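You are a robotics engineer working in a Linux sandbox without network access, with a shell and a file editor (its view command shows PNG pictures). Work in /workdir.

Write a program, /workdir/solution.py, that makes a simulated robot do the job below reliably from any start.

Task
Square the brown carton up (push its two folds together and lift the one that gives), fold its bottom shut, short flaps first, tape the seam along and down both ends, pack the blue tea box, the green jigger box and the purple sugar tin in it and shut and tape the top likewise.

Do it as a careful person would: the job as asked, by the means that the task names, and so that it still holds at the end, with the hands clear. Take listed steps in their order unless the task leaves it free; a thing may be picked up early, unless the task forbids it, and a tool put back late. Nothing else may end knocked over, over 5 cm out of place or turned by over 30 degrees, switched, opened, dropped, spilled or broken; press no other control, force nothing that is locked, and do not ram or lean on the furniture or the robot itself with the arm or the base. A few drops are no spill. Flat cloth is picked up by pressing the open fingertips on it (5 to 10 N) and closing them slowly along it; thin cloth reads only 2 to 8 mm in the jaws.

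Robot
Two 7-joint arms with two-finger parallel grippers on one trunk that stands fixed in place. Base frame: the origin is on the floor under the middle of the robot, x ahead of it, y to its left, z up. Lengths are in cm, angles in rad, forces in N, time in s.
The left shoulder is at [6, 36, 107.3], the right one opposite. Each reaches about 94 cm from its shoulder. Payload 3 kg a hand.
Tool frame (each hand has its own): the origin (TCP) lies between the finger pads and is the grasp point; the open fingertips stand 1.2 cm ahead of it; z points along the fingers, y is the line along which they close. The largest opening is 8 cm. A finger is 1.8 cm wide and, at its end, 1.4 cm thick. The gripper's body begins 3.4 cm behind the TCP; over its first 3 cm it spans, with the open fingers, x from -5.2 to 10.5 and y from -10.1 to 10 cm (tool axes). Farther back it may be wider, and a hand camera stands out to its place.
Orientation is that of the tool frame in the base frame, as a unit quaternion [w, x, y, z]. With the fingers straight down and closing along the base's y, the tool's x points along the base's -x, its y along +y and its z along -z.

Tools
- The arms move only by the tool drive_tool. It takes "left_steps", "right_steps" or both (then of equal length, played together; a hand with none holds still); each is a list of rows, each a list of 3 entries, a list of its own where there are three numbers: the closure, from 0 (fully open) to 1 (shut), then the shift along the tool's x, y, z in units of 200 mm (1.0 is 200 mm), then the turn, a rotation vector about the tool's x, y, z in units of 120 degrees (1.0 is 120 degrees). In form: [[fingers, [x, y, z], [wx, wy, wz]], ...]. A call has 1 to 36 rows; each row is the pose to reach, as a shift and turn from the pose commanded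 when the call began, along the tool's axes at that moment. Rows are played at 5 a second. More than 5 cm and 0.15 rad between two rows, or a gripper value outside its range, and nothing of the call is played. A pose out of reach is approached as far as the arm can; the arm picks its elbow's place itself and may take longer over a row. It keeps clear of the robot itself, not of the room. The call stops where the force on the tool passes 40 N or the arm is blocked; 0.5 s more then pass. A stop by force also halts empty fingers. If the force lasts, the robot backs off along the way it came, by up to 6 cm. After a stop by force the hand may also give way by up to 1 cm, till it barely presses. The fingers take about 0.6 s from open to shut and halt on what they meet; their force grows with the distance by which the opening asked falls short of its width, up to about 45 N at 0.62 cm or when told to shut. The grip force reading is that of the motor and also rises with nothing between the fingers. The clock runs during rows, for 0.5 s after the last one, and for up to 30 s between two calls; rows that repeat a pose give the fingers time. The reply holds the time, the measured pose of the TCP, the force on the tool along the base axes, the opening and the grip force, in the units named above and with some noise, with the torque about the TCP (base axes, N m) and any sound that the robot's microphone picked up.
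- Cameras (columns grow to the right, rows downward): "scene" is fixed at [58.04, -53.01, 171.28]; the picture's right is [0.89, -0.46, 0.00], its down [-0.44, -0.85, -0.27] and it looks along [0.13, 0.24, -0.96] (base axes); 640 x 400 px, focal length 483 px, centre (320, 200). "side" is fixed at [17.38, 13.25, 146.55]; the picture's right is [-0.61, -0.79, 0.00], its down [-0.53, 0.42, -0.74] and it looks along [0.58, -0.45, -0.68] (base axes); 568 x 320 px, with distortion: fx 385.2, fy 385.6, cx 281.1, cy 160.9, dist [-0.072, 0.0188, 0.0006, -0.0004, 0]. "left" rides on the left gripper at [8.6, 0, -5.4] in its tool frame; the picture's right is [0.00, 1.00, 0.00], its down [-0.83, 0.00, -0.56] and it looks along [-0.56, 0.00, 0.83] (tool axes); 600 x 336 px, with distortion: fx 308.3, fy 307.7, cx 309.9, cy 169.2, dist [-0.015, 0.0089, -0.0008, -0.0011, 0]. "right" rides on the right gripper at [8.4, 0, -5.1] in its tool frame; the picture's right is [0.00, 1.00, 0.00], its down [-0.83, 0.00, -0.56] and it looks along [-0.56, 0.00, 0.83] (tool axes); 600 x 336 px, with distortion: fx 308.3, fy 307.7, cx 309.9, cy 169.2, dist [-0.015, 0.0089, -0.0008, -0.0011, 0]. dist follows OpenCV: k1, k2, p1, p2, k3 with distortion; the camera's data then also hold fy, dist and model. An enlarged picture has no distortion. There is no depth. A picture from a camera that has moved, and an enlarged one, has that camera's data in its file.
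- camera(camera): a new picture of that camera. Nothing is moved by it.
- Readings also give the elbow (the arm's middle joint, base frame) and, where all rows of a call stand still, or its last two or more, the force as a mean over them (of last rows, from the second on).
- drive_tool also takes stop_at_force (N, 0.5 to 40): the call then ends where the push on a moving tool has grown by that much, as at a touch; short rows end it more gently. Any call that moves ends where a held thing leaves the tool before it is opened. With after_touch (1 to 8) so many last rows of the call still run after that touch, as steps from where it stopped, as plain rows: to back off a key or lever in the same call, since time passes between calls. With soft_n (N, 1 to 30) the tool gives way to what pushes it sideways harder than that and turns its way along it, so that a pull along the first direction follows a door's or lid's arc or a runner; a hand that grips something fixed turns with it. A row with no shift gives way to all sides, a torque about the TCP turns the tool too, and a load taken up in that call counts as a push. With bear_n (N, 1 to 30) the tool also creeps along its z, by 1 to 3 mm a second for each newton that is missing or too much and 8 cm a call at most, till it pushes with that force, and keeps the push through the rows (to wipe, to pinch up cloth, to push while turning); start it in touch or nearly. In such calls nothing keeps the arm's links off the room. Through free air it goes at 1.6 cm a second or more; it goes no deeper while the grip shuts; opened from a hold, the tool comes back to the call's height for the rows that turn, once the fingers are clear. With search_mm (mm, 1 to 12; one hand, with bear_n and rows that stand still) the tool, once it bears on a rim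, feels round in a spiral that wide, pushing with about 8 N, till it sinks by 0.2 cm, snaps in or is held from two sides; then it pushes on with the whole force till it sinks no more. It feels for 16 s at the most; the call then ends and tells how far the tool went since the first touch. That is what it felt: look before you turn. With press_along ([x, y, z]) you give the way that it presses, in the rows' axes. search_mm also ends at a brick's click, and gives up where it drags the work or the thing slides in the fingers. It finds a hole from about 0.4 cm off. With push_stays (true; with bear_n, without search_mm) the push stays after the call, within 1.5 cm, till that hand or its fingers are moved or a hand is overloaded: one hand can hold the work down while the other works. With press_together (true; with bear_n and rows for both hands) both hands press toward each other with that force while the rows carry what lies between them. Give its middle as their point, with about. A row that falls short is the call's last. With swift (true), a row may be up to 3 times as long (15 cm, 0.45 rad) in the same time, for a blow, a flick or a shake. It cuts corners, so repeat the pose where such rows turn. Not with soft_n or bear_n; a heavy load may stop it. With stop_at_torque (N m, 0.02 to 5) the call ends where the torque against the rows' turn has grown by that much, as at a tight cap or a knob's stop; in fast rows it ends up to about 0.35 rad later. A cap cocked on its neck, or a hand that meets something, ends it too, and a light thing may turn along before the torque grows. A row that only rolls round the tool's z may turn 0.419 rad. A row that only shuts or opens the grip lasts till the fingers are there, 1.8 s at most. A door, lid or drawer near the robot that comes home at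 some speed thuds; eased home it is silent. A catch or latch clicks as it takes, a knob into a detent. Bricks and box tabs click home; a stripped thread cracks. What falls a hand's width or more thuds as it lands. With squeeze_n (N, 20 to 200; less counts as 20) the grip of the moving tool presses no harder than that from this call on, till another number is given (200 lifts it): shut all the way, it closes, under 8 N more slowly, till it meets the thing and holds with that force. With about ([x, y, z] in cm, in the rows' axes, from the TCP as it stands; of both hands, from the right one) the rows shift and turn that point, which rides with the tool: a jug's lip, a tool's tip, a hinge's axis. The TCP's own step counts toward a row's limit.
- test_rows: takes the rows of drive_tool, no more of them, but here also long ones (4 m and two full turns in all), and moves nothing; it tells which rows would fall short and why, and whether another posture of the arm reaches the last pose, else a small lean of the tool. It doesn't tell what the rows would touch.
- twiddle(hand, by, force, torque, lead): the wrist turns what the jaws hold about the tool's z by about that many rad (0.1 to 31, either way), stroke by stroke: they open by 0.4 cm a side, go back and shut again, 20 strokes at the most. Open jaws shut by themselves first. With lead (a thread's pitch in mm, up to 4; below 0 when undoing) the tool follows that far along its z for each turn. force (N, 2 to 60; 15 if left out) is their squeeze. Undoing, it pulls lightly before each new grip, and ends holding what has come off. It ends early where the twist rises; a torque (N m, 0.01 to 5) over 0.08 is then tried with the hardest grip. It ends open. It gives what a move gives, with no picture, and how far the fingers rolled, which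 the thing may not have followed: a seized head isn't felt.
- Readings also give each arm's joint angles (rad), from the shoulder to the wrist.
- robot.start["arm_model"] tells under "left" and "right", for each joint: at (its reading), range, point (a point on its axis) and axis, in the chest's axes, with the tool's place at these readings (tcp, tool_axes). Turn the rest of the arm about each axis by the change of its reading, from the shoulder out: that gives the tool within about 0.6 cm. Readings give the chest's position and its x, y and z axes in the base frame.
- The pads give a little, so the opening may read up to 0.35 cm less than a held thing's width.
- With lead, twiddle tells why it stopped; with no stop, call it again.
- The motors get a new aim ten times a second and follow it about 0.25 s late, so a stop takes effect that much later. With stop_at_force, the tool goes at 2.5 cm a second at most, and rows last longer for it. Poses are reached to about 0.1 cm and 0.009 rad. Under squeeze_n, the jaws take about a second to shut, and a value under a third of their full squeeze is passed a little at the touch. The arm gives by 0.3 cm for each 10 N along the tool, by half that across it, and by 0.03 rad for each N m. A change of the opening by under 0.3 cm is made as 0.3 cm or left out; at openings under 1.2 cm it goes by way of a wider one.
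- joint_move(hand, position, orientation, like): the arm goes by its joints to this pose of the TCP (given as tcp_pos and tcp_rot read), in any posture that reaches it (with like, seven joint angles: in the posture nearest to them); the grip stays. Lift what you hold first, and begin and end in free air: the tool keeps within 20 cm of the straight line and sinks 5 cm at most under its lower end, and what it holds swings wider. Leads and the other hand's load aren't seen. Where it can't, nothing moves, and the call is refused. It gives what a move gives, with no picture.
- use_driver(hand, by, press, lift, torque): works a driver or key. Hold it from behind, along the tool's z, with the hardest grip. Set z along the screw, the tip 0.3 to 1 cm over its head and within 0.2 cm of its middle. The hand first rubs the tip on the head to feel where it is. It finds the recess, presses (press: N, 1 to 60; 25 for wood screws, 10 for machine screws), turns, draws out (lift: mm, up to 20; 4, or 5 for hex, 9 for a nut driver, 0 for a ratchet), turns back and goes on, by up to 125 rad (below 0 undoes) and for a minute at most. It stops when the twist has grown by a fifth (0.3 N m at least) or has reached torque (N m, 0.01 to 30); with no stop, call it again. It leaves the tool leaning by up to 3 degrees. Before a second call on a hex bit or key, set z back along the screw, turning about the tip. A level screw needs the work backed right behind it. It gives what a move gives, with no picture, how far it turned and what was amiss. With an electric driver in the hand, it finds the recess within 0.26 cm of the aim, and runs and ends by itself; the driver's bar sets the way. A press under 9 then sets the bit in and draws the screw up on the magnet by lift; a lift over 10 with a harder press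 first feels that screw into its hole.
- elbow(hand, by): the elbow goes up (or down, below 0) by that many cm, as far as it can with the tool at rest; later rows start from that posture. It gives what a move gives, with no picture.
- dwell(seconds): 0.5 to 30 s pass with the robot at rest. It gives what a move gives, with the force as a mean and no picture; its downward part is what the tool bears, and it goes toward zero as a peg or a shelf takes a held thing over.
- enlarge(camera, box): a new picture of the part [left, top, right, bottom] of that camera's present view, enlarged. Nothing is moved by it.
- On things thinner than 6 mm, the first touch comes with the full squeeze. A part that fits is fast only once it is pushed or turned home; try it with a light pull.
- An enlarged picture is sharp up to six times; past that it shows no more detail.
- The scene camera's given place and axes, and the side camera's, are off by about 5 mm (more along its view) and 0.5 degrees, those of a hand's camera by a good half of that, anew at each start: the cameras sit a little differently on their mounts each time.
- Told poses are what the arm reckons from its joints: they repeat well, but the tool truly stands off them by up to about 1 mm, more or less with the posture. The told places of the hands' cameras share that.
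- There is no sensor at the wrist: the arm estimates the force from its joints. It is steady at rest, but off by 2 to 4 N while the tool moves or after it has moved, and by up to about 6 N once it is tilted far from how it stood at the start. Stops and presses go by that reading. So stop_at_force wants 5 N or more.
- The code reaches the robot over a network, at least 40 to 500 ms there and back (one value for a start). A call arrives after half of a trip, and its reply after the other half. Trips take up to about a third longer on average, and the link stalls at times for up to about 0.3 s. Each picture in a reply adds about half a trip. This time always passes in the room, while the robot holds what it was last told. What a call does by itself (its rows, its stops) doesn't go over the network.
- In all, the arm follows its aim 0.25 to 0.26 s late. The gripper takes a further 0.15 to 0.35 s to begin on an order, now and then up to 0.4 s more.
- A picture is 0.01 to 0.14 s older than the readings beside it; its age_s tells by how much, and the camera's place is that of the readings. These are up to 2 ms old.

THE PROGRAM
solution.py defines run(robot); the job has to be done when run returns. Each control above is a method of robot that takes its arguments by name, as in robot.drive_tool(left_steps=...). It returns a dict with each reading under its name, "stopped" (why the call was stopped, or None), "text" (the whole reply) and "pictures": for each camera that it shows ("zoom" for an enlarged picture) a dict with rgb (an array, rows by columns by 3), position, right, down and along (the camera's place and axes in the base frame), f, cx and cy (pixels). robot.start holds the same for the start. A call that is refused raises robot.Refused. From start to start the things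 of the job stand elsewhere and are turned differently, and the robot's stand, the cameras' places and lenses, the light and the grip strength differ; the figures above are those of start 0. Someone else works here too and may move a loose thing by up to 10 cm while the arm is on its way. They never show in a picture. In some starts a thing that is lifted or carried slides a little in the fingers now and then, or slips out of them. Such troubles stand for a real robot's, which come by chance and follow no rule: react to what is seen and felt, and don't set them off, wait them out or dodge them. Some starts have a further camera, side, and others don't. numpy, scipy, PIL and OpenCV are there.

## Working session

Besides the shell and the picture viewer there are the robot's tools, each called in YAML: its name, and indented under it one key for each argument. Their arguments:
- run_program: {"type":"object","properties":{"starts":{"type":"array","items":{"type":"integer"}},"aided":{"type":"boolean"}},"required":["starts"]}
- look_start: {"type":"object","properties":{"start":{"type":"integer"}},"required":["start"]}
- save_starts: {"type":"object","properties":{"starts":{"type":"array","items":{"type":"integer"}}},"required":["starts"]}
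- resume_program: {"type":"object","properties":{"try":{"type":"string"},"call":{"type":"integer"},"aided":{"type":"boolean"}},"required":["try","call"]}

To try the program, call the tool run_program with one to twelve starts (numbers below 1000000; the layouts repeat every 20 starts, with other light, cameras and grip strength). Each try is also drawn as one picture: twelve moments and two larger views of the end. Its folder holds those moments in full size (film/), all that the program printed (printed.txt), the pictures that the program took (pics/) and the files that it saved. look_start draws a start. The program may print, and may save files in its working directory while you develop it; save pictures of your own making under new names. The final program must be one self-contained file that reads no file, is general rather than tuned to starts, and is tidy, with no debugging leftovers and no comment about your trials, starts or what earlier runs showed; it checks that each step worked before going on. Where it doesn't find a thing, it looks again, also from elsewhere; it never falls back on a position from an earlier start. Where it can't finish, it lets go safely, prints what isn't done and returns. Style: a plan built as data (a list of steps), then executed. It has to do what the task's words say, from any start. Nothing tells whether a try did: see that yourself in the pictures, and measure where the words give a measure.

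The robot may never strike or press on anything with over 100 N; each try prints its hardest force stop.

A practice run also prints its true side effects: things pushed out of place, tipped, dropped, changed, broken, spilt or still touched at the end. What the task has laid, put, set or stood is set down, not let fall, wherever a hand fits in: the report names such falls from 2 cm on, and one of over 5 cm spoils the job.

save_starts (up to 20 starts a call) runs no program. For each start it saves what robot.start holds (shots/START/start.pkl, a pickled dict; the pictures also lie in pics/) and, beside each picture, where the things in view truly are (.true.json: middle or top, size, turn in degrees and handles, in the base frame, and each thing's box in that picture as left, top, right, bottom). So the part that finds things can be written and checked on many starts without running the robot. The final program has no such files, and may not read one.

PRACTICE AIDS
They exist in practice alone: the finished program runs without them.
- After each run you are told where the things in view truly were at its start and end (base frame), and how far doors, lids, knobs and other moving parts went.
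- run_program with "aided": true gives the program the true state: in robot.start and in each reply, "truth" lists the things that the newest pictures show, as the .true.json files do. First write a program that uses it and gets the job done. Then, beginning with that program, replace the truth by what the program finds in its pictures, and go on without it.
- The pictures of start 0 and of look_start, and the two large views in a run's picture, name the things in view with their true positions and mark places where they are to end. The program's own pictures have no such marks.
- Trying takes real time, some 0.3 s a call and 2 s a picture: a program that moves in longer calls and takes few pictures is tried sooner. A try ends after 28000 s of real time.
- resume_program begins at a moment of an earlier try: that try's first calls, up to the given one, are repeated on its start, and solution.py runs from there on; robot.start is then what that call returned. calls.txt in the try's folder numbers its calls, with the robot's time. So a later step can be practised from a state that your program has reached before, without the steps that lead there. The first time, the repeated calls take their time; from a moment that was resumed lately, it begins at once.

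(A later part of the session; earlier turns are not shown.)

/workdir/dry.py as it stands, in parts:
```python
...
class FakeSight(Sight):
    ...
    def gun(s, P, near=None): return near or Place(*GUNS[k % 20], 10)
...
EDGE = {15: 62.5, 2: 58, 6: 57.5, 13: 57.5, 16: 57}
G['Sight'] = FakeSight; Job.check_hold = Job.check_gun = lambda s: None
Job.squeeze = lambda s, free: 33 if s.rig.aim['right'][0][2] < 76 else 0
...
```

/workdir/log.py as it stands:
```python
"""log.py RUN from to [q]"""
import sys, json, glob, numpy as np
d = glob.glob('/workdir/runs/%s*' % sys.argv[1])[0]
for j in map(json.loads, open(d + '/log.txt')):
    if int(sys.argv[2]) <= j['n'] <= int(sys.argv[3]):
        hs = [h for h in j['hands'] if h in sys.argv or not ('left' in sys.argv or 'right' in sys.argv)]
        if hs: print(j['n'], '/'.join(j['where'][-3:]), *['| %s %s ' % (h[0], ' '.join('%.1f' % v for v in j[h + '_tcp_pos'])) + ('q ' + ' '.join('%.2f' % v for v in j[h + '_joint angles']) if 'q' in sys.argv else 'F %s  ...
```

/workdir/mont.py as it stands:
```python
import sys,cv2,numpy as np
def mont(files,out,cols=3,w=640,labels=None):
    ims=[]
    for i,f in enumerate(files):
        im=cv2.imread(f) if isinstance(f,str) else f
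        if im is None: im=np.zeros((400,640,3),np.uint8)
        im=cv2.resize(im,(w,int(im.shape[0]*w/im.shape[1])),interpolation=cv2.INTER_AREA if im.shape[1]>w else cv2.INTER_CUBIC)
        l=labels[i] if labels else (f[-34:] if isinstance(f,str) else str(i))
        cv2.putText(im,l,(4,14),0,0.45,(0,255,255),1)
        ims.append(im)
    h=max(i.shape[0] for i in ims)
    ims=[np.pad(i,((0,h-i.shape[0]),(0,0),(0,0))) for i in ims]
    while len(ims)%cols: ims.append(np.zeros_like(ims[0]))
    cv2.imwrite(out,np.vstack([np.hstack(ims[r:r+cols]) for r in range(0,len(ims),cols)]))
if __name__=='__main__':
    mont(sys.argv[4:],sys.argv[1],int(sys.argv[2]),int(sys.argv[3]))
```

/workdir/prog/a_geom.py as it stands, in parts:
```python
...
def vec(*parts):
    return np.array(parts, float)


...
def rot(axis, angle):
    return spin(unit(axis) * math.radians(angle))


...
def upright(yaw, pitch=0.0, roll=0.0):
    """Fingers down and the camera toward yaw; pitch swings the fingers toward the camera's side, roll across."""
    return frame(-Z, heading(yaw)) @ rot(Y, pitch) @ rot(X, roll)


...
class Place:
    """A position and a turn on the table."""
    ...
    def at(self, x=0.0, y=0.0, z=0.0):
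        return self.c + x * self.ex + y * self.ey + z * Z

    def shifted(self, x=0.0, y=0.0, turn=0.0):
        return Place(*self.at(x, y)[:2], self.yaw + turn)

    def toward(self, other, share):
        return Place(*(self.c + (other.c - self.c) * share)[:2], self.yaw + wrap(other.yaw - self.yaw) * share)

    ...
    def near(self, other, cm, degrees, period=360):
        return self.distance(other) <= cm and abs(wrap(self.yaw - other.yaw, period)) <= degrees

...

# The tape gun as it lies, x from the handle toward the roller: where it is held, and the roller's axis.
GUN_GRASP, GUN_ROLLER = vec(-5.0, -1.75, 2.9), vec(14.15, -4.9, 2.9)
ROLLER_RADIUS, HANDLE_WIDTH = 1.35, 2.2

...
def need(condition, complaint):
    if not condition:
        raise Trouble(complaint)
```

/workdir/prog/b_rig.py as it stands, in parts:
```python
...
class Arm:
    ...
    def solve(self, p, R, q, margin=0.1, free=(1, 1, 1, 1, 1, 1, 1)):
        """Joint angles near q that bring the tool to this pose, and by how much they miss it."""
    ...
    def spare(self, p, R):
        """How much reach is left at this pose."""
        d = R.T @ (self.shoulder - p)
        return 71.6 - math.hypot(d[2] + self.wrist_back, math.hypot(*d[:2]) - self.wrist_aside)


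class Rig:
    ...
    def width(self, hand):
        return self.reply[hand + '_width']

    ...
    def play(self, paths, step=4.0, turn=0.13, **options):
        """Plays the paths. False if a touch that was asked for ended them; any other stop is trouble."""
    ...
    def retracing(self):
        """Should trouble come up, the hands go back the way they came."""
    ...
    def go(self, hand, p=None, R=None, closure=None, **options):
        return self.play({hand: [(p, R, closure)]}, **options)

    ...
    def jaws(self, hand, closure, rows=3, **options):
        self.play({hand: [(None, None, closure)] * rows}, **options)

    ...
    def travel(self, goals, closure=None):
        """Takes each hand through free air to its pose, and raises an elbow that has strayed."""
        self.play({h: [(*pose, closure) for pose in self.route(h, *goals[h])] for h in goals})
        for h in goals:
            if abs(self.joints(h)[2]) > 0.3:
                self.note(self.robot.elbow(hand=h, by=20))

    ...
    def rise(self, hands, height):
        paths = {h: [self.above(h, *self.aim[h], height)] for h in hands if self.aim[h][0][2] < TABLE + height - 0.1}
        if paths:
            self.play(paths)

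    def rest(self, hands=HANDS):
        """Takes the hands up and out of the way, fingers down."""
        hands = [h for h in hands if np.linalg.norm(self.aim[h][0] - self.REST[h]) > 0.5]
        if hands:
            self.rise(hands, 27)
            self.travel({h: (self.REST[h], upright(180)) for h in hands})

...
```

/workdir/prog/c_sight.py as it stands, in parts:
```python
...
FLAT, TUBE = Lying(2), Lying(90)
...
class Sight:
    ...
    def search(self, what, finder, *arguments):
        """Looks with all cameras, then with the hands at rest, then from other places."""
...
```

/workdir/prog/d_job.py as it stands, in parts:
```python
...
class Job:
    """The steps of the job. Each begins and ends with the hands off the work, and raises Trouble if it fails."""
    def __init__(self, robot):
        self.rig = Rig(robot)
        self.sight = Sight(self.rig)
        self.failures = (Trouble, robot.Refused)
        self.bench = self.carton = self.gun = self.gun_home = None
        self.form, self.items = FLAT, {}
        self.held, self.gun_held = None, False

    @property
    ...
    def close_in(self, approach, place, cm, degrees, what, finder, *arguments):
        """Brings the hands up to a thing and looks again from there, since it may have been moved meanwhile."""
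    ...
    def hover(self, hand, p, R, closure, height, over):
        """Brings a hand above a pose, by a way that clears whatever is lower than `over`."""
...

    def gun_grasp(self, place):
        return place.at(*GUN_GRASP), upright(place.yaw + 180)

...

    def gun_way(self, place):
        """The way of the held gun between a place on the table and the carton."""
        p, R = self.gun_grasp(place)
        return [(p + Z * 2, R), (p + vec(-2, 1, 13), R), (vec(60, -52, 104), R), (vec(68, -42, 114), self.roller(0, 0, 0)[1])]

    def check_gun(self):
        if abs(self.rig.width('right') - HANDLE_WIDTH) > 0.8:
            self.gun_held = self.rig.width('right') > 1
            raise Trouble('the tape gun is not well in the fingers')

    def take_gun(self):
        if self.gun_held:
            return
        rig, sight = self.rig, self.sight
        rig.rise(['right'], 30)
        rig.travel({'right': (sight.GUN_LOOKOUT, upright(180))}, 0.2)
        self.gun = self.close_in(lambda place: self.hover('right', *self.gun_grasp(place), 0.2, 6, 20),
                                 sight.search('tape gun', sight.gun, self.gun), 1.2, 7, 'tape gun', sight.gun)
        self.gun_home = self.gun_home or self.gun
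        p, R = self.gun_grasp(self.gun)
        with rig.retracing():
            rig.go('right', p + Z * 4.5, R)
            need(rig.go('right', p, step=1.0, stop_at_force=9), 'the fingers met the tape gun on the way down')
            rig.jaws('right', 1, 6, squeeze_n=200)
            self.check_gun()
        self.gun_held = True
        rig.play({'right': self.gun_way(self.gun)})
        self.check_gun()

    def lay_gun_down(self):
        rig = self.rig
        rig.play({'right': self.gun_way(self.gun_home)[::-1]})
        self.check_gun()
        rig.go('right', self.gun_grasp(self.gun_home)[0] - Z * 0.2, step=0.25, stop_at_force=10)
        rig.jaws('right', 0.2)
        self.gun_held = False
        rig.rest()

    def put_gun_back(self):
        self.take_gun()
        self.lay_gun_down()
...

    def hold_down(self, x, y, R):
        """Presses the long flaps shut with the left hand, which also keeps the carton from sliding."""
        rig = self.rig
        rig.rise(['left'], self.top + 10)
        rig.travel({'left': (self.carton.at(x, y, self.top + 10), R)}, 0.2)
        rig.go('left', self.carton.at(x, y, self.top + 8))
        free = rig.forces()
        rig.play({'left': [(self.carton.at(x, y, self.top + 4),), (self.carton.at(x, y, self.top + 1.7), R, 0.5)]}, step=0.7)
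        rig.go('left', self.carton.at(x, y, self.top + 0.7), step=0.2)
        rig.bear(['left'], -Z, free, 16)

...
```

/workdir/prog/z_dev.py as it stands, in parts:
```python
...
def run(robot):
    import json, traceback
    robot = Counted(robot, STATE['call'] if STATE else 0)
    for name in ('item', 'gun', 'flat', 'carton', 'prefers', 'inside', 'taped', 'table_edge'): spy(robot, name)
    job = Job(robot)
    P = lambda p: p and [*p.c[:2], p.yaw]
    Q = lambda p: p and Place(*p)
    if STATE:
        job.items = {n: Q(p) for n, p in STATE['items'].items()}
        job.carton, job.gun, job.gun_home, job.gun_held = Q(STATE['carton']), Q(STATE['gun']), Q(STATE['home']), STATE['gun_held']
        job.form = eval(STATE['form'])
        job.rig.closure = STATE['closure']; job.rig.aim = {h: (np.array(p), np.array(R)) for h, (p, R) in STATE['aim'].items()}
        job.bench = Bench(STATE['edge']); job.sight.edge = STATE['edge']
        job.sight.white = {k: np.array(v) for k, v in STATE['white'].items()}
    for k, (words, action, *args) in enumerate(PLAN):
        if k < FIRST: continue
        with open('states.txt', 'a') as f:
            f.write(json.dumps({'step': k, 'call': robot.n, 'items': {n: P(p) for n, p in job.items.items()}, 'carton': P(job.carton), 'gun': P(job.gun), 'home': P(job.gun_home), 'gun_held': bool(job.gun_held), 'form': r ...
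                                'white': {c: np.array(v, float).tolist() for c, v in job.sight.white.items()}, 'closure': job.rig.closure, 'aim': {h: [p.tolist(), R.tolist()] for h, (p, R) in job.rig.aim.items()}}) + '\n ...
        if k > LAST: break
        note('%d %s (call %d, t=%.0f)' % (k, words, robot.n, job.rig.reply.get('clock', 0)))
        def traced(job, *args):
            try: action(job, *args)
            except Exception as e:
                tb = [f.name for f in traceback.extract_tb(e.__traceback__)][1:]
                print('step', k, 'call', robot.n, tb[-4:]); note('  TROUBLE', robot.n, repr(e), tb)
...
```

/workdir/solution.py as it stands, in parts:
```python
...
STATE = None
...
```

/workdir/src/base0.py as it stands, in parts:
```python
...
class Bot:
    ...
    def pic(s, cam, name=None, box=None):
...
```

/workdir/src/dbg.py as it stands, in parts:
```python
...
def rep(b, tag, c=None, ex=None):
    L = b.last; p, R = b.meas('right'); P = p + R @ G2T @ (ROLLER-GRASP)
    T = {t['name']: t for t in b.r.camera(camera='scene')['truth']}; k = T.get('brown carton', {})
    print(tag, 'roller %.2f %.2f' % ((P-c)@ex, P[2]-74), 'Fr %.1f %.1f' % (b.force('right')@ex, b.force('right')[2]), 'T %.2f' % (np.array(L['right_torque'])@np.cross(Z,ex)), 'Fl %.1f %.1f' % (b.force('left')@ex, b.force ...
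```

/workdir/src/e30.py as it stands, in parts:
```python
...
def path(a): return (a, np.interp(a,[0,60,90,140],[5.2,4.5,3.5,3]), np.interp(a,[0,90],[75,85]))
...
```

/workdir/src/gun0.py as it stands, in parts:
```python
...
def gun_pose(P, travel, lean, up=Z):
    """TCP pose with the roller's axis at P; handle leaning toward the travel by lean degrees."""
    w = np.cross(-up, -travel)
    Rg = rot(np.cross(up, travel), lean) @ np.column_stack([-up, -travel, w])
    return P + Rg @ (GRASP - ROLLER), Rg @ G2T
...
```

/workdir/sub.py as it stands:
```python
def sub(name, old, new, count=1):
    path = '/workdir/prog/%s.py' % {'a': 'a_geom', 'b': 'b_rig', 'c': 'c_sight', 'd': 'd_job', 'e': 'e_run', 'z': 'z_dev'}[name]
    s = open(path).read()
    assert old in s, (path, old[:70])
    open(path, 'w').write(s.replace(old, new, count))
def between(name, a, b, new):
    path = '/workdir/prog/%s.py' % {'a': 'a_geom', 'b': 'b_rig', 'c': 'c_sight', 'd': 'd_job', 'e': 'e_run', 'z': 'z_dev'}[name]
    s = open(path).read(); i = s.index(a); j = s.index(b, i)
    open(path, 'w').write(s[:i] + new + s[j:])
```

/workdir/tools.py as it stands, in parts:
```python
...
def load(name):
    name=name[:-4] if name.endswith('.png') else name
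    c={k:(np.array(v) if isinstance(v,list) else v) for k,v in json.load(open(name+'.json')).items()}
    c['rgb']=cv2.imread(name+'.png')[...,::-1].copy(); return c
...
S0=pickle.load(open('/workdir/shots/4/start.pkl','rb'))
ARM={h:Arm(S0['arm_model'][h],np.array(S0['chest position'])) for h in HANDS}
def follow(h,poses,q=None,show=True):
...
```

```bash
cd /workdir; cut -c1-170 runs/061*/sight.txt; python3 log.py 061 250 312 right | cut -c1-150
```

```text
0 find the carton and the things (call 0, t=0)
  #5 table_edge  53.0 []    0.0s
  #5 item blue  (66.48, -1.45, 47.5 deg) [0.89 0.88 -0.34] err +0.2 +0.0 -2   0.1s
  #5 item green (72.99, 16.86, 113.5 deg) [0.81 0.83 -0.40] err +0.4 +0.2 +0   0.1s
  #5 item purpl (84.00, 6.56, 0.0 deg) [0.72 0.74 -0.33] err +0.4 +0.2 +66   0.0s
  #5 flat  (68.82, -25.53, 46.9 deg) [0.95 0.98 -0.83] err +0.4 +0.2 -0   0.1s
1 set the things aside (call 5, t=3)
  #11 item green (72.63, 17.05, 113.5 deg) [0.86 0.86 -0.44] err +0.0 +0.3 +0 reck +0.4 +0.2 +0  0.1s
  #28 item purpl (83.81, 6.25, 0.0 deg) [0.82 0.84 -0.32] err +0.2 -0.2 +66 reck +0.4 +0.2 +66  0.0s
  #45 item blue  (66.63, -1.42, 49.0 deg) [0.88 0.85 -0.40] err +0.3 +0.1 +0 reck +0.2 +0.0 -2  0.1s
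  #61 item blue  (80.44, 24.94, 89.5 deg) [0.88 0.86 -0.32] err +0.4 +0.3 -0 reck +0.0 +0.4 +0  0.1s
  #61 item green (60.25, 25.00, 88.0 deg) [0.81 0.84 -0.45] err +0.2 +0.3 -2 reck +0.0 +0.3 +0  0.1s
  #61 item purpl (70.19, 25.00, 90.0 deg) [0.73 0.77 -0.36] err +0.3 +0.2 +65 reck +0.1 +0.2 +65  0.0s
2 square the carton up (call 61, t=85)
  #67 flat  (68.35, -25.86, 46.9 deg) [0.99 0.64 0.19] err -0.1 -0.2 -0 reck +0.4 +0.2 -0  0.1s
  #75 flat  (62.80, -24.21, 48.0 deg) [0.99 0.93 0.66] err -0.2 -0.1 +1 reck -0.4 -0.1 -0  0.1s
  #81 flat  (62.65, -24.15, 47.8 deg) [0.99 0.63 1.79] err -0.4 -0.1 +1 reck -0.2 -0.1 +1  0.2s
  #89 flat  (61.38, -19.33, -0.6 deg) [0.98 0.78 -1.23] err +0.6 +0.3 +0 reck -0.2 +0.4 -1  0.1s
  #95 flat  (60.38, -19.16, -1.8 deg) [0.99 0.70 1.55] err -0.4 +0.4 -1 reck +0.6 +0.3 +0  0.2s
  #103 flat  (63.08, -14.74, -49.1 deg) [0.97 0.79 0.98] err -0.0 +0.4 +1 reck -0.1 +0.7 -2  0.2s
  #110 flat  (63.03, -14.62, -50.5 deg) [0.98 0.62 -0.00] err -0.1 +0.5 -0 reck -0.0 +0.4 +1  0.2s
  #120 flat  (66.73, -13.04, -85.4 deg) [0.96 0.73 1.88] err +0.2 +0.5 -0 reck +0.2 +0.5 -1  0.2s
  #129 flat  (66.65, -13.74, -85.0 deg) [0.93 0.72 0.32] err +0.2 -0.2 +0 reck +0.2 +0.5 -0  0.2s
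  #146 carton  (66.58, -15.00, -85.0 deg) [0.93 0.89] err -0.1 +0.5 +0 reck -0.0 +1.8 +0 bbf=1 btf=0 bw=88 fbf=0 ftf=0 lbf=0 ltf=0 lw=92 rbf=-0 rtf=-0 rw=92 0.1s
  #146 flat  None [0.62 0.76 -0.00] true (66.70, -15.50, -85.0 deg) reck -0.0 +1.8 +0  0.1s
  #146 prefers   [0.91 53933.33]    0.0s
3 stand the carton bottom up (call 146, t=208)
  #153 carton  (66.90, -15.21, -84.0 deg) [0.94 0.99] err +0.2 +0.3 +1 reck -0.1 +0.5 +0 bbf=1 btf=0 bw=88 fbf=0 ftf=0 lbf=0 ltf=0 lw=92 rbf=-0 rtf=-0 rw=92 0.1s
  #163 carton  None [0.67 1.04] true (66.54, -9.22, -85.0 deg) reck -0.0 +0.2 +0 bbf=1 btf=0 bw=89 fbf=0 ftf=0 lbf=0 ltf=0 lw=91 rbf=-0 rtf=-0 rw=91 0.3s
  #163 carton  None [0.41 0.95] true (59.90, -9.80, -85.0 deg) reck +7.0 -5.4 +1 bbf=1 btf=0 bw=89 fbf=0 ftf=0 lbf=0 ltf=0 lw=91 rbf=-0 rtf=-0 rw=91 0.2s
  #163 prefers   [0.90 48374.07]    0.0s
  #167 carton  None [0.67 1.04] true (66.54, -9.22, -85.0 deg) reck -0.0 +0.2 +0 bbf=1 btf=0 bw=89 fbf=0 ftf=0 lbf=0 ltf=0 lw=91 rbf=-0 rtf=-0 rw=91 0.3s
  #173 carton  None [0.72 1.04] true (66.54, -9.22, -85.0 deg) reck -0.0 +0.2 +0 fbf=0 lbf=0 lw=91 rbf=-0 rw=91 0.4s
  #179 carton  (66.49, -8.87, -84.0 deg) [0.81 1.02] err -0.1 +0.3 +1 reck -0.0 +0.2 +0 bbf=1 btf=0 bw=89 fbf=0 ftf=0 lbf=0 ltf=0 lw=91 rbf=-0 rtf=-0 rw=91 0.3s
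4 fold the bottom's short flaps (call 179, t=251)
  #186 carton  (66.30, -8.89, -85.2 deg) [0.88 1.04] err -0.2 +0.3 -0 reck -0.1 +0.3 +1 bbf=1 btf=0 bw=89 fbf=0 ftf=0 lbf=0 ltf=0 lw=91 rbf=-0 rtf=-0 rw=91 0.3s
  #194 carton  (66.30, -8.95, -86.0 deg) [0.89 0.86] err -0.1 -0.0 -1 reck -0.1 +0.0 -0 bbf=1 btf=-0 bw=91 fbf=0 ftf=1 lbf=83 ltf=0 lw=89 rbf=83 rtf=-0 rw=89 0.3s
  #194 prefers   [0.81 434.93]    0.0s
  #194 prefers   [0.80 442.04]    0.0s
5 turn the bottom's seam ahead (call 194, t=288)
  #204 carton  (66.38, -9.26, -85.0 deg) [0.95 0.76] err -0.1 -0.3 +0 reck -0.1 -0.0 -1 bbf=1 btf=-0 bw=91 fbf=0 ftf=1 lbf=83 ltf=0 lw=89 rbf=83 rtf=-0 rw=89 0.1s
  #214 carton  (66.66, -9.25, -20.0 deg) [0.99 0.87] err +0.5 -0.2 +0 reck +0.3 +0.0 +0 bbf=1 btf=0 bw=93 fbf=-0 ftf=1 lbf=83 ltf=0 lw=87 rbf=83 rtf=-0 rw=87 0.1s
6 fold the bottom's long flaps (call 214, t=320)
  #220 carton  (66.77, -8.59, -21.2 deg) [0.91 0.81] err +0.6 +0.4 -1 reck +0.5 -0.2 +0 bbf=1 btf=0 bw=93 fbf=-0 ftf=1 lbf=83 ltf=0 lw=87 rbf=83 rtf=-0 rw=87 0.1s
  #232 carton  (66.70, -8.06, -27.8 deg) [0.97 0.75] err +0.3 +0.3 -7 reck +0.4 -0.2 -0 bbf=52 btf=1 bw=90 fbf=52 ftf=1 lbf=87 ltf=0 lw=90 rbf=87 rtf=-0 rw=90 0.3s
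  #232 prefers   [0.99 10127.79]    0.0s
  #232 prefers   [0.61 5067.84]    0.0s
7 tape the bottom (call 232, t=351)
  #238 gun  (75.26, -60.03, 10.2 deg) [0.35 1.08 0.55 1.13]    0.5s
  #244 gun  (74.38, -60.03, 9.5 deg) [0.73 1.09 0.82 1.15] err -0.6 +0.1 -0 reck +0.3 +0.1 +0  1.5s
  #253 carton  (66.63, -8.16, -21.0 deg) [0.97 0.75] err +0.2 +0.2 +0 reck +0.3 +0.3 -7 bbf=52 btf=1 bw=90 fbf=52 ftf=1 lbf=87 ltf=0 lw=90 rbf=87 rw=90 0.3s
  #258 carton  (66.69, -8.18, -21.2 deg) [0.97 0.76] err +0.3 +0.2 -0 reck +0.2 +0.2 +0 bbf=52 btf=1 bw=90 fbf=52 ftf=1 lbf=87 ltf=0 lw=90 rbf=87 rw=90 0.1s
  TROUBLE 271 Trouble('nothing is there to press on') ['tape_seam', 'press_roller', 'bear', 'need']
  #286 gun  (75.61, -59.83, 10.0 deg) [0.73 0.89 0.71 0.96] err +0.3 +0.2 +1 reck -0.9 -0.0 +0  0.5s
  #292 gun  (74.68, -59.90, 9.2 deg) [0.84 0.73 0.96 0.84] err -0.6 +0.1 +0 reck +0.3 +0.2 +1  0.6s
  TROUBLE 296 Trouble('a move was stopped: stopped in row 5 (right hand): the held thing left the tool; the commanded pose is now the measured one') ['tape_seam', 'take_g
  #305 carton  (66.54, -8.06, -21.2 deg) [0.98 0.75] err +0.1 +0.3 +1 reck +0.3 +0.1 +1 bbf=53 btf=1 bw=90 fbf=53 ftf=1 lbf=87 ltf=0 lw=90 rbf=87 rw=90 0.1s
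  TROUBLE 311 Trouble('the tape gun is not well in the fingers') ['tape_seam', 'roll', 'check_gun']
264 tape_seam/roll | r 80.7 -13.7 105.9 F -1 -4 -4 w2.21  
265 tape_seam/press_roller/roll | r 79.3 -13.1 105.9 F 1 -2 -4 w2.21  
266 tape_seam/press_roller/roll | r 77.7 -12.4 105.9 F -1 -2 -4 w2.21  
267 tape_seam/press_roller/bear | r 77.3 -12.3 105.9 F -0 -3 -5 w2.21  
268 tape_seam/press_roller/bear | r 76.9 -12.1 105.9 F 0 -1 -4 w2.21  
269 tape_seam/press_roller/bear | r 76.9 -12.1 105.9 F 0 -1 -4 w2.21  
270 tape_seam/press_roller/bear | r 76.9 -12.1 105.9 F 0 -1 -4 w2.21  
271 tape_seam/press_roller/bear | r 76.9 -12.1 105.9 F 0 -1 -4 w2.21  
275 let_go/shift | r 78.8 -12.8 107.8 F -2 -1 -5 w2.21  
276 let_go/rise | r 78.8 -12.8 116.7 F -1 -2 -7 w2.21  
277 let_go/lay_gun_down | r 69.7 -62.6 78.8 F -0 -1 -2 w2.21  
278 let_go/lay_gun_down | r 69.7 -62.6 77.2 F -2 0 -1 w2.21  stopped in row 9 (right hand): the force on the to
279 let_go/lay_gun_down/jaws | r 69.7 -62.6 77.2 F -1 -0 -0 w6.43  
280 lay_gun_down/rest/rise | r 69.8 -62.5 101.0 F -1 1 -1 w6.43  
281 lay_gun_down/rest/travel | r 44.0 -45.9 106.0 F 0 -0 1 w6.43  
282 tape_seam/take_gun/travel | r 58.1 -60.0 108.0 F -0 0 0 w6.43  
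287 <lambda>/hover/travel | r 71.0 -62.4 94.0 F -1 1 1 w6.43  
288 close_in/<lambda>/hover | r 71.1 -62.4 83.0 F 0 0 0 w6.43  
293 tape_seam/take_gun | r 70.0 -62.4 81.4 F 0 -0 -1 w6.43  
294 tape_seam/take_gun | r 70.1 -62.4 76.9 F -1 -1 1 w6.43  
295 tape_seam/take_gun/jaws | r 70.0 -62.4 76.9 F -0 1 1 w2.21  
296 tape_seam/take_gun | r 66.6 -59.7 92.4 F 1 -1 0 w0.00  stopped in row 5 (right hand): the held thing left
297 let_go/shift | r 66.6 -61.6 94.4 F -2 1 -1 w0.00  
298 let_go/rise | r 66.6 -61.7 116.8 F -0 0 -1 w0.00  
299 let_go/lay_gun_down | r 60.8 -50.9 105.1 F -1 -1 0 w0.00  
300 let_go/lay_gun_down | r 69.5 -62.5 80.5 F -1 -0 2 w0.00  stopped in row 10 (right hand): the force on the t
311 tape_seam/roll | r 80.5 -13.5 106.1 F 0 -2 1 w0.00  
```

View /workdir/runs/061_start11/film.png

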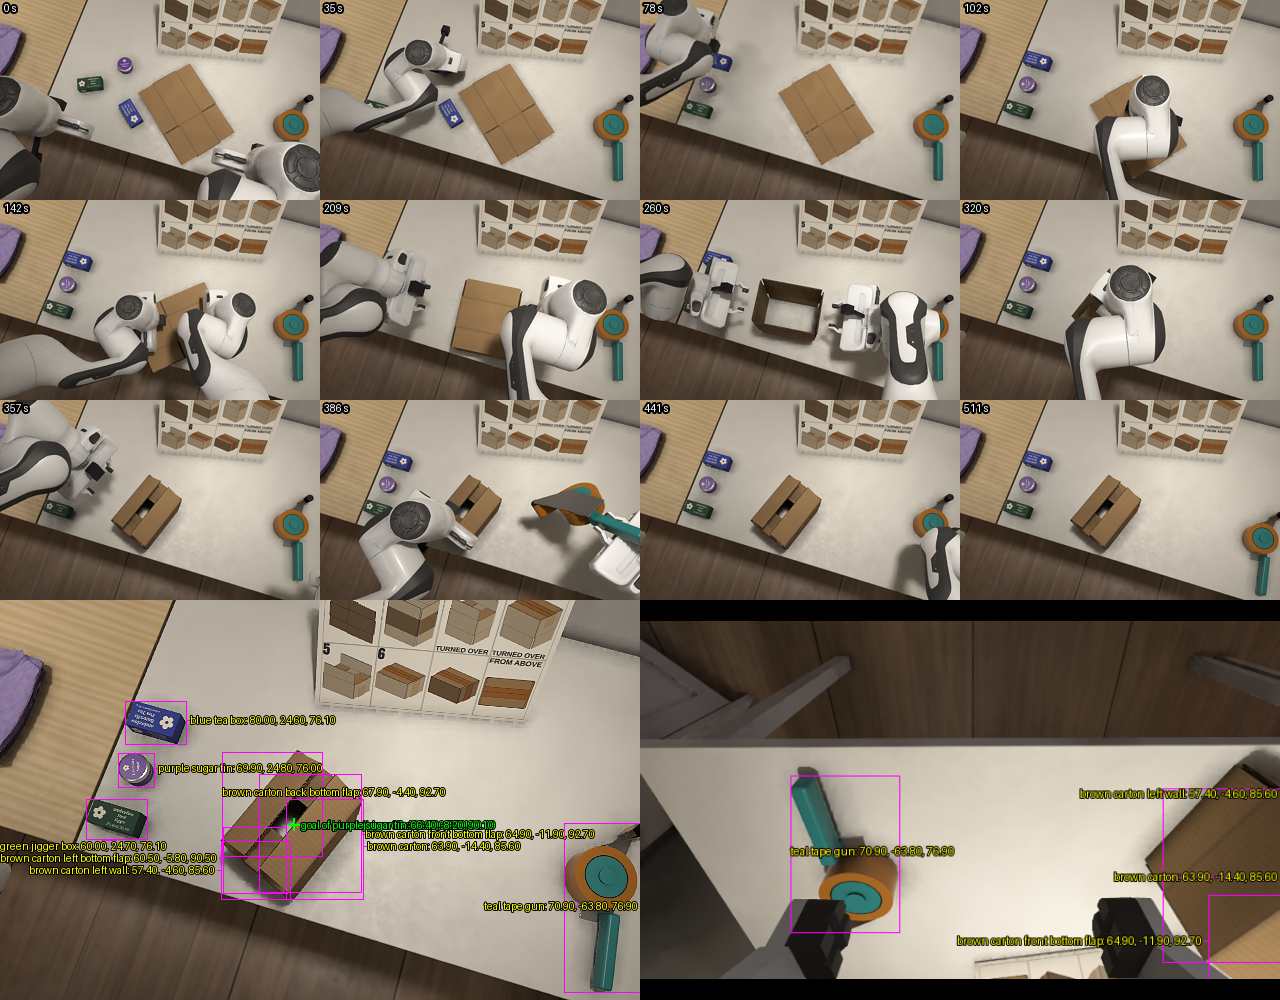

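```bash
cd /workdir; ls runs/061*/pics | grep -E "^(24|25|26|29|30)" | grep png | paste -sd' '; python3 log.py 061 244 263 | cut -c1-150; ls runs/061*/film; ls runs/057*/pics | grep right.png | paste -sd' '
```

```text
240_left.png 241_right.png 244_scene.png 245_side.png 246_left.png 247_right.png 257_scene.png 258_side.png 259_left.png 260_right.png 263_scene.png 264_side.png 265_left.png 266_right.png 269_scene.png
245 tape_seam/take_gun | r 69.7 -62.6 81.4 F -0 1 -0 w6.43  
246 tape_seam/take_gun | r 69.6 -62.6 76.8 F 1 0 2 w6.43  
247 tape_seam/take_gun/jaws | r 69.6 -62.6 76.8 F -1 0 2 w2.21  
248 tape_seam/take_gun | r 68.0 -42.0 113.9 F -1 -2 -5 w2.21  
249 to/approach/travel | l 60.5 -4.7 100.9 F 1 2 2 w6.40  
254 to/approach/travel | l 60.1 -5.6 100.9 F 0 0 1 w6.40  
259 tape_seam/hold_down/travel | l 60.2 -5.6 100.9 F -0 0 1 w6.40  
260 tape_seam/hold_down | l 60.2 -5.6 98.9 F -1 0 2 w6.40  
261 tape_seam/hold_down | l 60.2 -5.6 93.0 F 1 0 10 w3.94  
262 tape_seam/hold_down | l 60.2 -5.7 92.2 F 1 -0 13 w3.84  
263 tape_seam/hold_down/bear | l 60.2 -5.7 92.2 F 0 0 16 w3.84  
00_0s.png
01_35s.png
02_78s.png
03_102s.png
04_142s.png
05_209s.png
06_260s.png
07_320s.png
08_357s.png
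09_386s.png
10_441s.png
11_511s.png
309_right.png 312_right.png
```

```bash
cd /workdir; ls runs/061*/pics | grep right.png | paste -sd' '; P=runs/061_start11/pics; python3 mont.py v/m.png 3 600 $P/209_right.png $P/215_right.png $P/224_right.png $P/229_right.png $P/229_left.png runs/061_start11/film/09_386s.png 2>&1 | tail -1; head -c 600 runs/061*/calls.txt; grep -n "camera" runs/061*/calls.txt | sed -n '95,125p' | cut -c1-80 | paste -sd' '
```

```text
000_right.png 005_right.png 012_right.png 033_right.png 054_right.png 074_right.png 081_right.png 090_right.png 097_right.png 106_right.png 112_right.png 121_right.png 128_right.png 139_right.png 149_right.png 169_right.png 177_right.png 188_right.png 192_right.png 198_right.png 204_right.png 211_right.png 220_right.png 231_right.png 241_right.png 247_right.png 260_right.png 266_right.png 272_right.png 281_right.png 286_right.png 316_right.png 322_right.png 336_right.png
[ WARN:0@0.014] global loadsave.cpp:275 findDecoder imread_('runs/061_start11/pics/229_left.png'): can't open/read file: check file path/integrity
1 3.0 s drive_tool
2 3.2 s camera
3 3.5 s camera
4 3.8 s camera
5 4.0 s camera
6 7.7 s drive_tool
7 8.8 s drive_tool
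8 8.9 s camera
9 9.2 s camera
10 9.5 s camera
11 9.8 s camera
12 10.9 s drive_tool
13 13.1 s drive_tool
14 15.4 s drive_tool
15 16.4 s drive_tool
16 17.4 s drive_tool
17 20.5 s drive_tool
18 21.5 s drive_tool
19 24.5 s drive_tool
20 26.2 s drive_tool
21 27.4 s drive_tool
22 28.3 s drive_tool
23 33.8 s drive_tool
24 34.9 s drive_tool
25 35.1 s camera
26 35.3 s camera
27 35.6 s camera
28 35.9 s camera
29 37.0 s drive_tool
30 39.3 s drive_tool
31 41.3 s drive_tool
32 42.3 s drive_t213:213 320.6 s camera 214:214 320.9 s camera 217:217 327.8 s camera 218:218 328.1 s camera 219:219 328.4 s camera 220:220 328.6 s camera 229:229 351.4 s camera 230:230 351.7 s camera 231:231 352.0 s camera 232:232 352.3 s camera 235:235 356.8 s camera 236:236 357.1 s camera 237:237 357.3 s camera 238:238 357.6 s camera 241:241 362.8 s camera 242:242 363.0 s camera 243:243 363.3 s camera 244:244 363.6 s camera 250:250 381.6 s camera 251:251 381.9 s camera 252:252 382.2 s camera 253:253 382.5 s camera 255:255 386.1 s camera 256:256 386.4 s camera 257:257 386.7 s camera 258:258 386.9 s camera 283:283 435.4 s camera 284:284 435.7 s camera 285:285 435.9 s camera 286:286 436.2 s camera 289:289 441.2 s camera
```

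```bash
cd /workdir; cat > pic.py <<'E'
"""pic.py [cols=3] [w=600] RUN:CALL:cam ... : the picture of that camera taken last before or at that call"""
import sys, glob, os
from mont import mont
def find(spec):
    run, call, cam = spec.split(':'); d = glob.glob('/workdir/runs/%s*' % run)[0]
    calls = [int(l.split()[0]) for l in open(d + '/calls.txt') if l.split()[-1] in ('camera', 'enlarge') or ' camera' in l and 'refused' not in l]
    files = sorted(f for f in glob.glob(d + '/pics/*.png') if not os.path.basename(f).startswith('000'))
    files.sort(key=lambda f: int(os.path.basename(f).split('_')[0]))
    pairs = list(zip(calls[::-1], files[::-1]))
    return next(f for c, f in pairs if c <= int(call) and cam in f)
if __name__ == '__main__':
    opt = dict(a.split('=') for a in sys.argv[1:] if '=' in a); specs = [a for a in sys.argv[1:] if '=' not in a]
    mont([find(s) if ':' in s else s for s in specs], 'v/m.png', int(opt.get('cols', 3)), int(opt.get('w', 600)), [s[-22:] for s in specs])
E
python3 pic.py 061:244:right 061:253:right 061:258:right 061:258:scene 061:258:side runs/061_start11/film/09_386s.png
```

```text
(no output)
```

View /workdir/v/m.png

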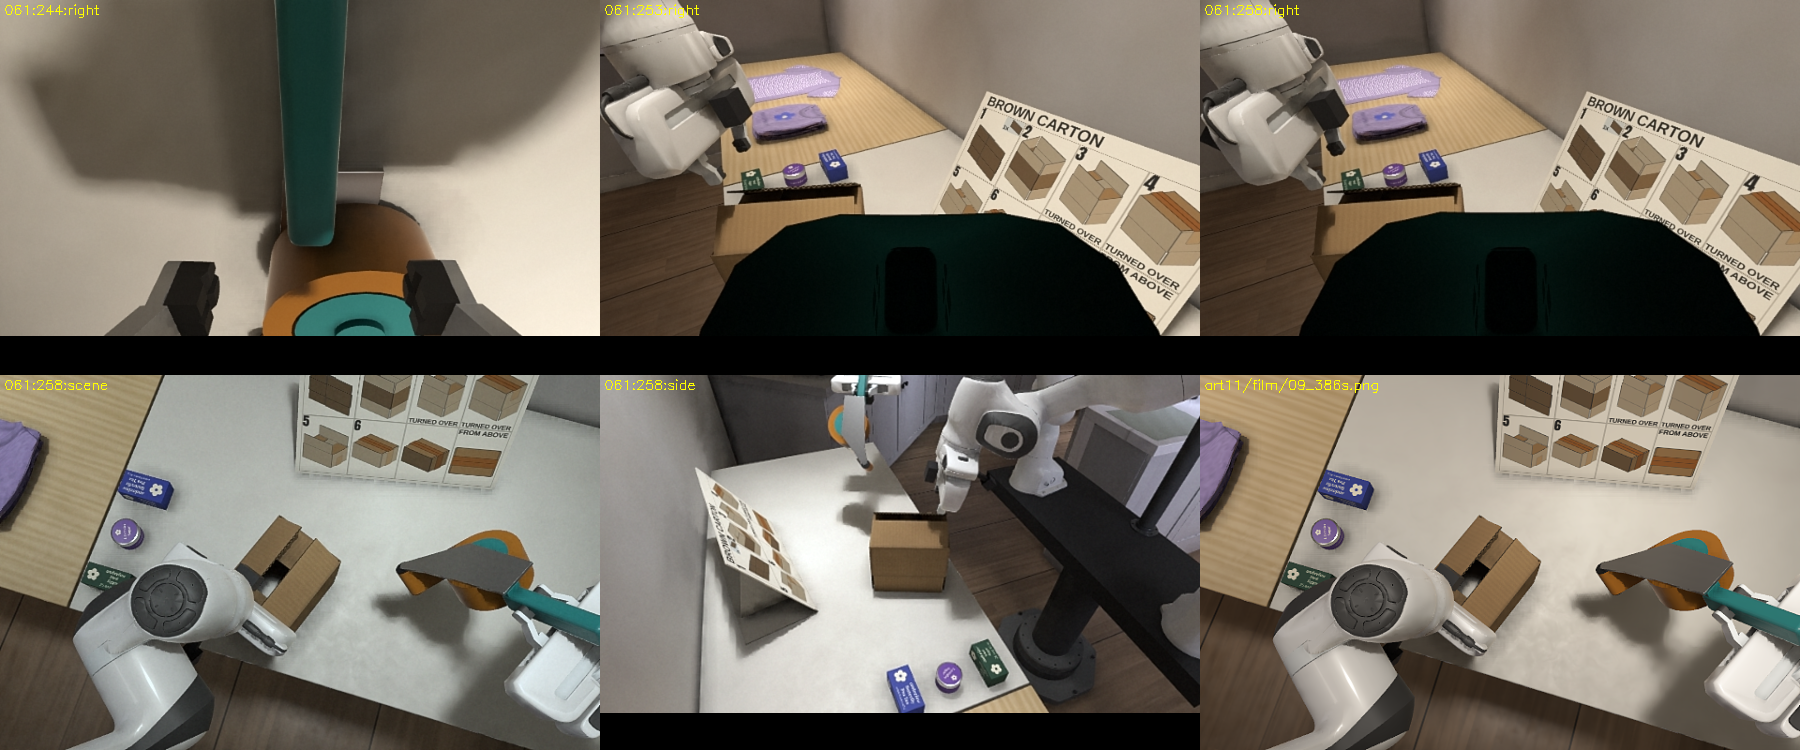

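```bash
cd /workdir; cat > t1.py <<'E'
import json,glob
for run in ('054','057','061'):
    d=glob.glob('runs/%s*'%run)[0]
    print(run,[(j['n'],j['right_gripper_force'],j['right_width'],j['right_torque']) for j in map(json.loads,open(d+'/log.txt')) if 'take_gun' in j['where'] and j['right_width']<3])
from tools import *
import pic
def ray(c,uv):
    K=np.array([[c['f'],0,c['cx']],[0,c.get('fy',c['f']),c['cy']],[0,0,1.]]); d=c.get('dist'); x=cv2.undistortPoints(np.array([[uv]],float),K,None if d is None else np.array(d,float))[0,0]
    v=c['right']*x[0]+c['down']*x[1]+c['along']; return c['position'],v/np.linalg.norm(v)
def tri(*rs):
    A=sum(np.eye(3)-np.outer(v,v) for p,v in rs); return np.linalg.solve(A,sum((np.eye(3)-np.outer(v,v))@p for p,v in rs))
a,b=load(pic.find('061:258:scene')),load(pic.find('061:258:side'))
print(tri(ray(a,(403*640/600,195*640/600)),ray(b,(263*568/600,90*568/600))))
E
python3 t1.py; python3 log.py 061 248 248 q; grep -l "held thing left" runs/*/printed.txt runs/*/log.txt; grep -n -i "grip" shots/0/pics/000_right.json | head -3
```

```text
054 [(120, 42.2, 2.2, [-0.31, -0.56, -0.03]), (121, 42.3, 2.2, [0.41, -0.23, -0.09])]
057 [(264, 42.2, 2.2, [0.05, 0.24, 0.04]), (265, 42.3, 2.2, [0.3, -0.07, -0.06])]
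061 [(247, 23.2, 2.21, [0.24, -0.02, -0.04]), (248, 23.0, 2.21, [0.33, 0.34, 0.0]), (295, 23.1, 2.21, [-0.22, 0.24, -0.04]), (296, 12.4, 0.0, [0.01, 0.27, 0.04])]
[ 72.78095594 -27.34534909  99.72801953]
248 tape_seam/take_gun | r 68.0 -42.0 113.9 q -0.46 0.23 0.04 1.99 1.59 1.51 0.92  
runs/010_start4/printed.txt
runs/061_start11/printed.txt
runs/061_start11/log.txt
```

```bash
cd /workdir; cat > t1.py <<'E'
import json,glob,sys
for run in sys.argv[1:]:
    d=glob.glob('runs/%s*'%run)[0]
    for j in map(json.loads,open(d+'/log.txt')):
        if 'tape_seam' in j['where'] and 'right' in j['hands']: print(j['n'],j['where'][-1],j['right_tcp_pos'],j['right_force'],j['right_torque'],j['right_width'],j['heard'] or '')
E
python3 t1.py 057; grep -h -o "gripper_force[^,]*" runs/010*/printed.txt | head -3; grep -i -m3 "grip" runs/010*/printed.txt | cut -c1-300; python3 - <<'E'
import json,glob
for f in glob.glob('/workdir/shots/4/pics/000_right.true.json'):
    for t in json.load(open(f)):
        if 'gun' in t['name']: print(t)
E
```

```text
271 roll [80.68, -14.54, 98.76] [1.6, -3.9, -7.7] [0.32, 0.06, 0.2] 2.2 
272 roll [79.29, -14.09, 98.78] [0.5, -3.7, -8.8] [0.43, -0.08, -0.02] 2.2 
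273 roll [77.76, -13.54, 98.81] [7.6, -4.2, -9.5] [0.13, -1.19, 0.25] 2.2 rip
274 roll [77.1, -13.23, 105.74] [0.4, -2.7, -7.7] [0.24, -0.07, 0.06] 2.2 rip
275 roll [75.81, -12.69, 105.78] [0.7, -3.9, -8.2] [0.33, -0.01, -0.04] 2.2 
276 roll [75.77, -12.74, 105.07] [-0.4, -1.6, 0.6] [0.33, 0.11, -0.01] 2.2 rip
277 roll [73.72, -11.86, 105.09] [4.5, -2.5, 0.2] [0.28, -0.26, 0.23] 2.2 rip
280 roll [54.24, -4.43, 102.69] [2.4, -4.5, 2.7] [0.01, -1.03, 0.17] 2.19 rip, rip, rip, rip, rip
281 roll [48.68, -2.35, 101.22] [2.5, -2.1, -0.5] [0.07, -0.6, 0.15] 2.19 rip
288 roll [42.35, 0.05, 96.91] [0.4, -0.5, -7.2] [0.21, 0.11, 0.03] 2.2 rip
289 roll [42.54, 0.02, 96.64] [0.6, -0.8, -7.1] [0.23, 0.17, -0.2] 2.2 
290 roll [44.43, -0.7, 96.46] [-7.1, 1.7, -8.4] [0.73, 1.04, 0.05] 2.24 rip
291 roll [44.41, -0.71, 91.52] [-5.8, -0.9, -5.8] [0.54, 1.0, 0.12] 2.24 rip, snap, rip
292 roll [39.26, 1.23, 95.52] [1.0, -2.6, -7.7] [0.3, -0.05, -0.13] 2.22 snap
295 roll [55.1, -4.86, 109.83] [0.3, -2.1, -7.8] [0.23, -0.01, -0.04] 2.2 
grip t=7.4  Traceback (most recent call last):
  File "<stdin>", line 4, in <module>
TypeError: string indices must be integers, not 'str'
```

```bash
cd /workdir
python3 - <<'E'
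from sub import *
sub('a', """# The tape gun as it lies, x from the handle toward the roller: where it is held, and the roller's axis.
GUN_GRASP, GUN_ROLLER = vec(-5.0, -1.75, 2.9), vec(14.15, -4.9, 2.9)
""", """# The tape gun as it lies, x from the handle toward the roller: where it is held, the roller's axis, its lower tip.
GUN_GRASP, GUN_ROLLER, GUN_NOSE = vec(-4.2, -1.75, 2.9), vec(14.15, -4.9, 2.9), vec(15.5, -4.9, 0)
""")
between('d', '    def gun_way(self', '    def hold_down', '''    def gun_way(self, place):
        """The way of the held gun from the table to upright. Its nose stays down till the handle is steep:
        lifted level, it would twist in the fingers."""
        start, end = place.shifted(*GUN_NOSE[:2]), Place(self.bench.taping.c[0] + 2, -54, -75)
        stations = [(start.toward(end, k), 68 * max(0, k - 0.25) / 0.75, 0.15) for k in np.linspace(0, 1, 21)]
        way = []
        for nose, pitch, height in stations + [(end.shifted(turn=-10), 80, 5), (Place(end.c[0], -42, -110), 90, 21)]:
            axes = rot(Z, nose.yaw) @ rot(Y, pitch)
            way.append((nose.at(z=height) + axes @ (GUN_GRASP - GUN_NOSE), axes * (-1, 1, -1)))
        return way

    def holds_gun(self):
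        return self.held is None and self.rig.closure['right'] == 1 and self.rig.width('right') > 1.5

    def check_gun(self):
        need(self.holds_gun(), 'the tape gun is not in the fingers')

    def take_gun(self):
        if self.holds_gun():
            return
        rig, sight = self.rig, self.sight
        rig.rise(['right'], 30)
        rig.travel({'right': (sight.GUN_LOOKOUT, upright(180))}, 0.2)
        self.gun = self.close_in(lambda place: self.hover('right', *self.gun_grasp(place), 0.3, 6, 20),
                                 sight.search('tape gun', sight.gun, self.gun), 1.2, 7, 'tape gun', sight.gun)
        self.gun_home = self.gun_home or self.gun
        p, R = self.gun_grasp(self.gun)
        with rig.retracing():
            rig.go('right', p + Z * 4.5, R)
            need(rig.go('right', p, step=1.0, stop_at_force=9), 'the fingers met the tape gun on the way down')
            rig.jaws('right', 1, 6, squeeze_n=200)
            need(abs(rig.width('right') - HANDLE_WIDTH) < 0.5, 'the handle is not between the fingers')
        rig.play({'right': self.gun_way(self.gun)}, step=2.5)
        self.check_gun()

    def lay_gun_down(self):
        rig, way = self.rig, self.gun_way(self.gun_home)[::-1]
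        rig.play({'right': way[:2]}, step=2.5)
        rig.play({'right': way[2:4]}, step=0.7)
        rig.play({'right': way[4:]}, step=2.0)
        rig.jaws('right', 0.3)
        rig.rest()

    def put_gun_back(self):
        self.take_gun()
        self.lay_gun_down()
        self.gun = self.sight.search('tape gun', self.sight.gun, self.gun_home)
        need(self.gun.near(self.gun_home, 3.5, 20), 'the tape gun is not in its place')

''')
sub('d', "        self.held, self.gun_held = None, False\n", "")
sub('d', "self.bench = self.carton = self.gun = self.gun_home = None", "self.bench = self.carton = self.gun = self.gun_home = self.held = None")
sub('d', "        if self.gun_held:\n", "        if self.holds_gun():\n")
sub('z', ", job.gun_held = Q(STATE['carton']), Q(STATE['gun']), Q(STATE['home']), STATE['gun_held']", " = Q(STATE['carton']), Q(STATE['gun']), Q(STATE['home'])")
sub('z', " 'gun_held': bool(job.gun_held),", "")
s=open('dry.py').read()
s=s.replace("Job.check_hold = Job.check_gun = lambda s: None","Job.check_hold = lambda s: None; Job.holds_gun = lambda s: s.rig.closure['right'] == 1 and s.held is None")
open('dry.py','w').write(s)
E
timeout 570 python3 dry.py 0 2 6 11 15 2>&1 | cut -c1-150 | paste -sd' ' | sed 's/START/\nSTART/g'; python3 dry.py 11 rows=7 last=7 | grep right | sed -n '28,80p' | awk 'NR%4==0' | cut -c1-100
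```

```text
START 0   calls 294 rows 2545 
START 2   calls 284 rows 2509 
START 6   calls 271 rows 2406 
START 11   calls 284 rows 2461 
START 15   7 tape the bottom: miss 36.19 right 674 [0.39, 1.7, 1.15, 0.13, 0.58, 1.38, 0.7] | margin 0.03 right q4 645 | spare -3.1 right 645   calls 156 rows 1318
        right [ 71.2 -62.5  79.6] [-0.33  0.84 -0.06  1.54  0.07  0.77 -0.6 ] 0.0 642
        right [ 71.2 -62.5  76.9] [-0.33  0.89 -0.06  1.52  0.07  0.73 -0.6 ] 0.0 643
        right [ 71.2 -62.5  76.9] [-0.33  0.89 -0.06  1.52  0.07  0.73 -0.6 ] 0.0 643
        right [ 69.1 -58.7  77.1] [-0.27  0.8  -0.09  1.69  0.1   0.65 -0.43] 0.0 645
        right [ 66.5 -51.5  78.6] [-0.11  0.69 -0.15  1.84  0.15  0.7  -0.08] 0.0 645
        right [ 67.1 -46.2  84.4] [-0.08  0.72 -0.15  1.57  0.25  1.24  0.23] 0.0 645
        right [ 69.2 -44.5  89.2] [-0.19  0.88 -0.1   1.19  0.45  1.7   0.49] 0.0 645
        right [ 70.6 -46.5  92.5] [-0.37  1.03 -0.03  0.94  0.72  1.94  0.75] 0.0 645
        right [ 71.2 -51.7  97.1] [-0.55  1.09  0.05  0.89  0.99  2.03  0.95] 0.0 645
        right [ 71.1 -50.  105.7] [-0.6   0.75  0.1   1.34  1.2   1.85  0.98] 0.0 645
        right [ 70.5 -45.8 114.7] [-0.6   0.41  0.14  1.72  1.46  1.65  1.01] 0.0 645
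        right [ 76.  -32.1 112.8] [-0.43  0.46  0.24  1.71  1.56  1.4   0.94] 0.0 674
        right [ 81.6 -18.4 110.9] [-0.23  0.62  0.32  1.52  1.63  1.15  0.9 ] 0.0 674
```

```bash
cd /workdir; python3 - <<'E'
from sub import *
sub('d', "Place(self.bench.taping.c[0] + 2, -54, -75)", "Place(max(66, self.bench.edge + 4), -54, -75)")
between('d', '    def gun_grasp(self', '    def gun_way(self', '''    def gun_pose(self, point, where, axes):
        """The right hand's pose that brings a point of the gun to this place, with the gun's axes so."""
        return where + axes @ (GUN_GRASP - point), axes * (-1, 1, -1) @ rot(Y, self.gun_tilt)

    def gun_grasp(self, place):
        """From above, leaning a little where the reach demands it."""
        for self.gun_tilt in (0, -4, -8, -12):
            p, R = self.gun_pose(np.zeros(3), place.c, rot(Z, place.yaw))
            if self.rig.arm['right'].spare(p, R) > 1:
                break
        return p, R

    def roller(self, x, z, lean):
        """The right hand's pose with the roller at x along the seam and z over the shut flaps, the handle leaning ahead."""
        carton = self.carton
        axes = rot(carton.ey, -lean) @ np.column_stack([-Z, carton.ex, -carton.ey])
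        return self.gun_pose(GUN_ROLLER, carton.at(x, 0, self.top + z), axes)

''')
between('d', "        way = []\n", "    def holds_gun", '''        stations += [(end.shifted(turn=-10), 80, 5), (Place(end.c[0], -42, -110), 90, 21)]
        return [self.gun_pose(GUN_NOSE, nose.at(z=height), rot(Z, nose.yaw) @ rot(Y, pitch)) for nose, pitch, height in stations]

''')
sub('d', "        self.form, self.items = FLAT, {}\n", "        self.form, self.items, self.gun_tilt = FLAT, {}, 0\n")
sub('z', "        job.form = eval", "        job.gun_tilt = STATE.get('tilt', 0)\n        job.form = eval")
sub('z', "'form': repr(job.form),", "'form': repr(job.form), 'tilt': job.gun_tilt,")
E
timeout 570 python3 dry.py 2 15 2>&1 | cut -c1-150 | paste -sd' ' | sed 's/START/\nSTART/g'; ./build from=061:7 last=8 noretry inspect
```

```text
START 2   calls 283 rows 2510 
START 15   calls 309 rows 2815
resume /workdir/runs/061_start11 call 232
```

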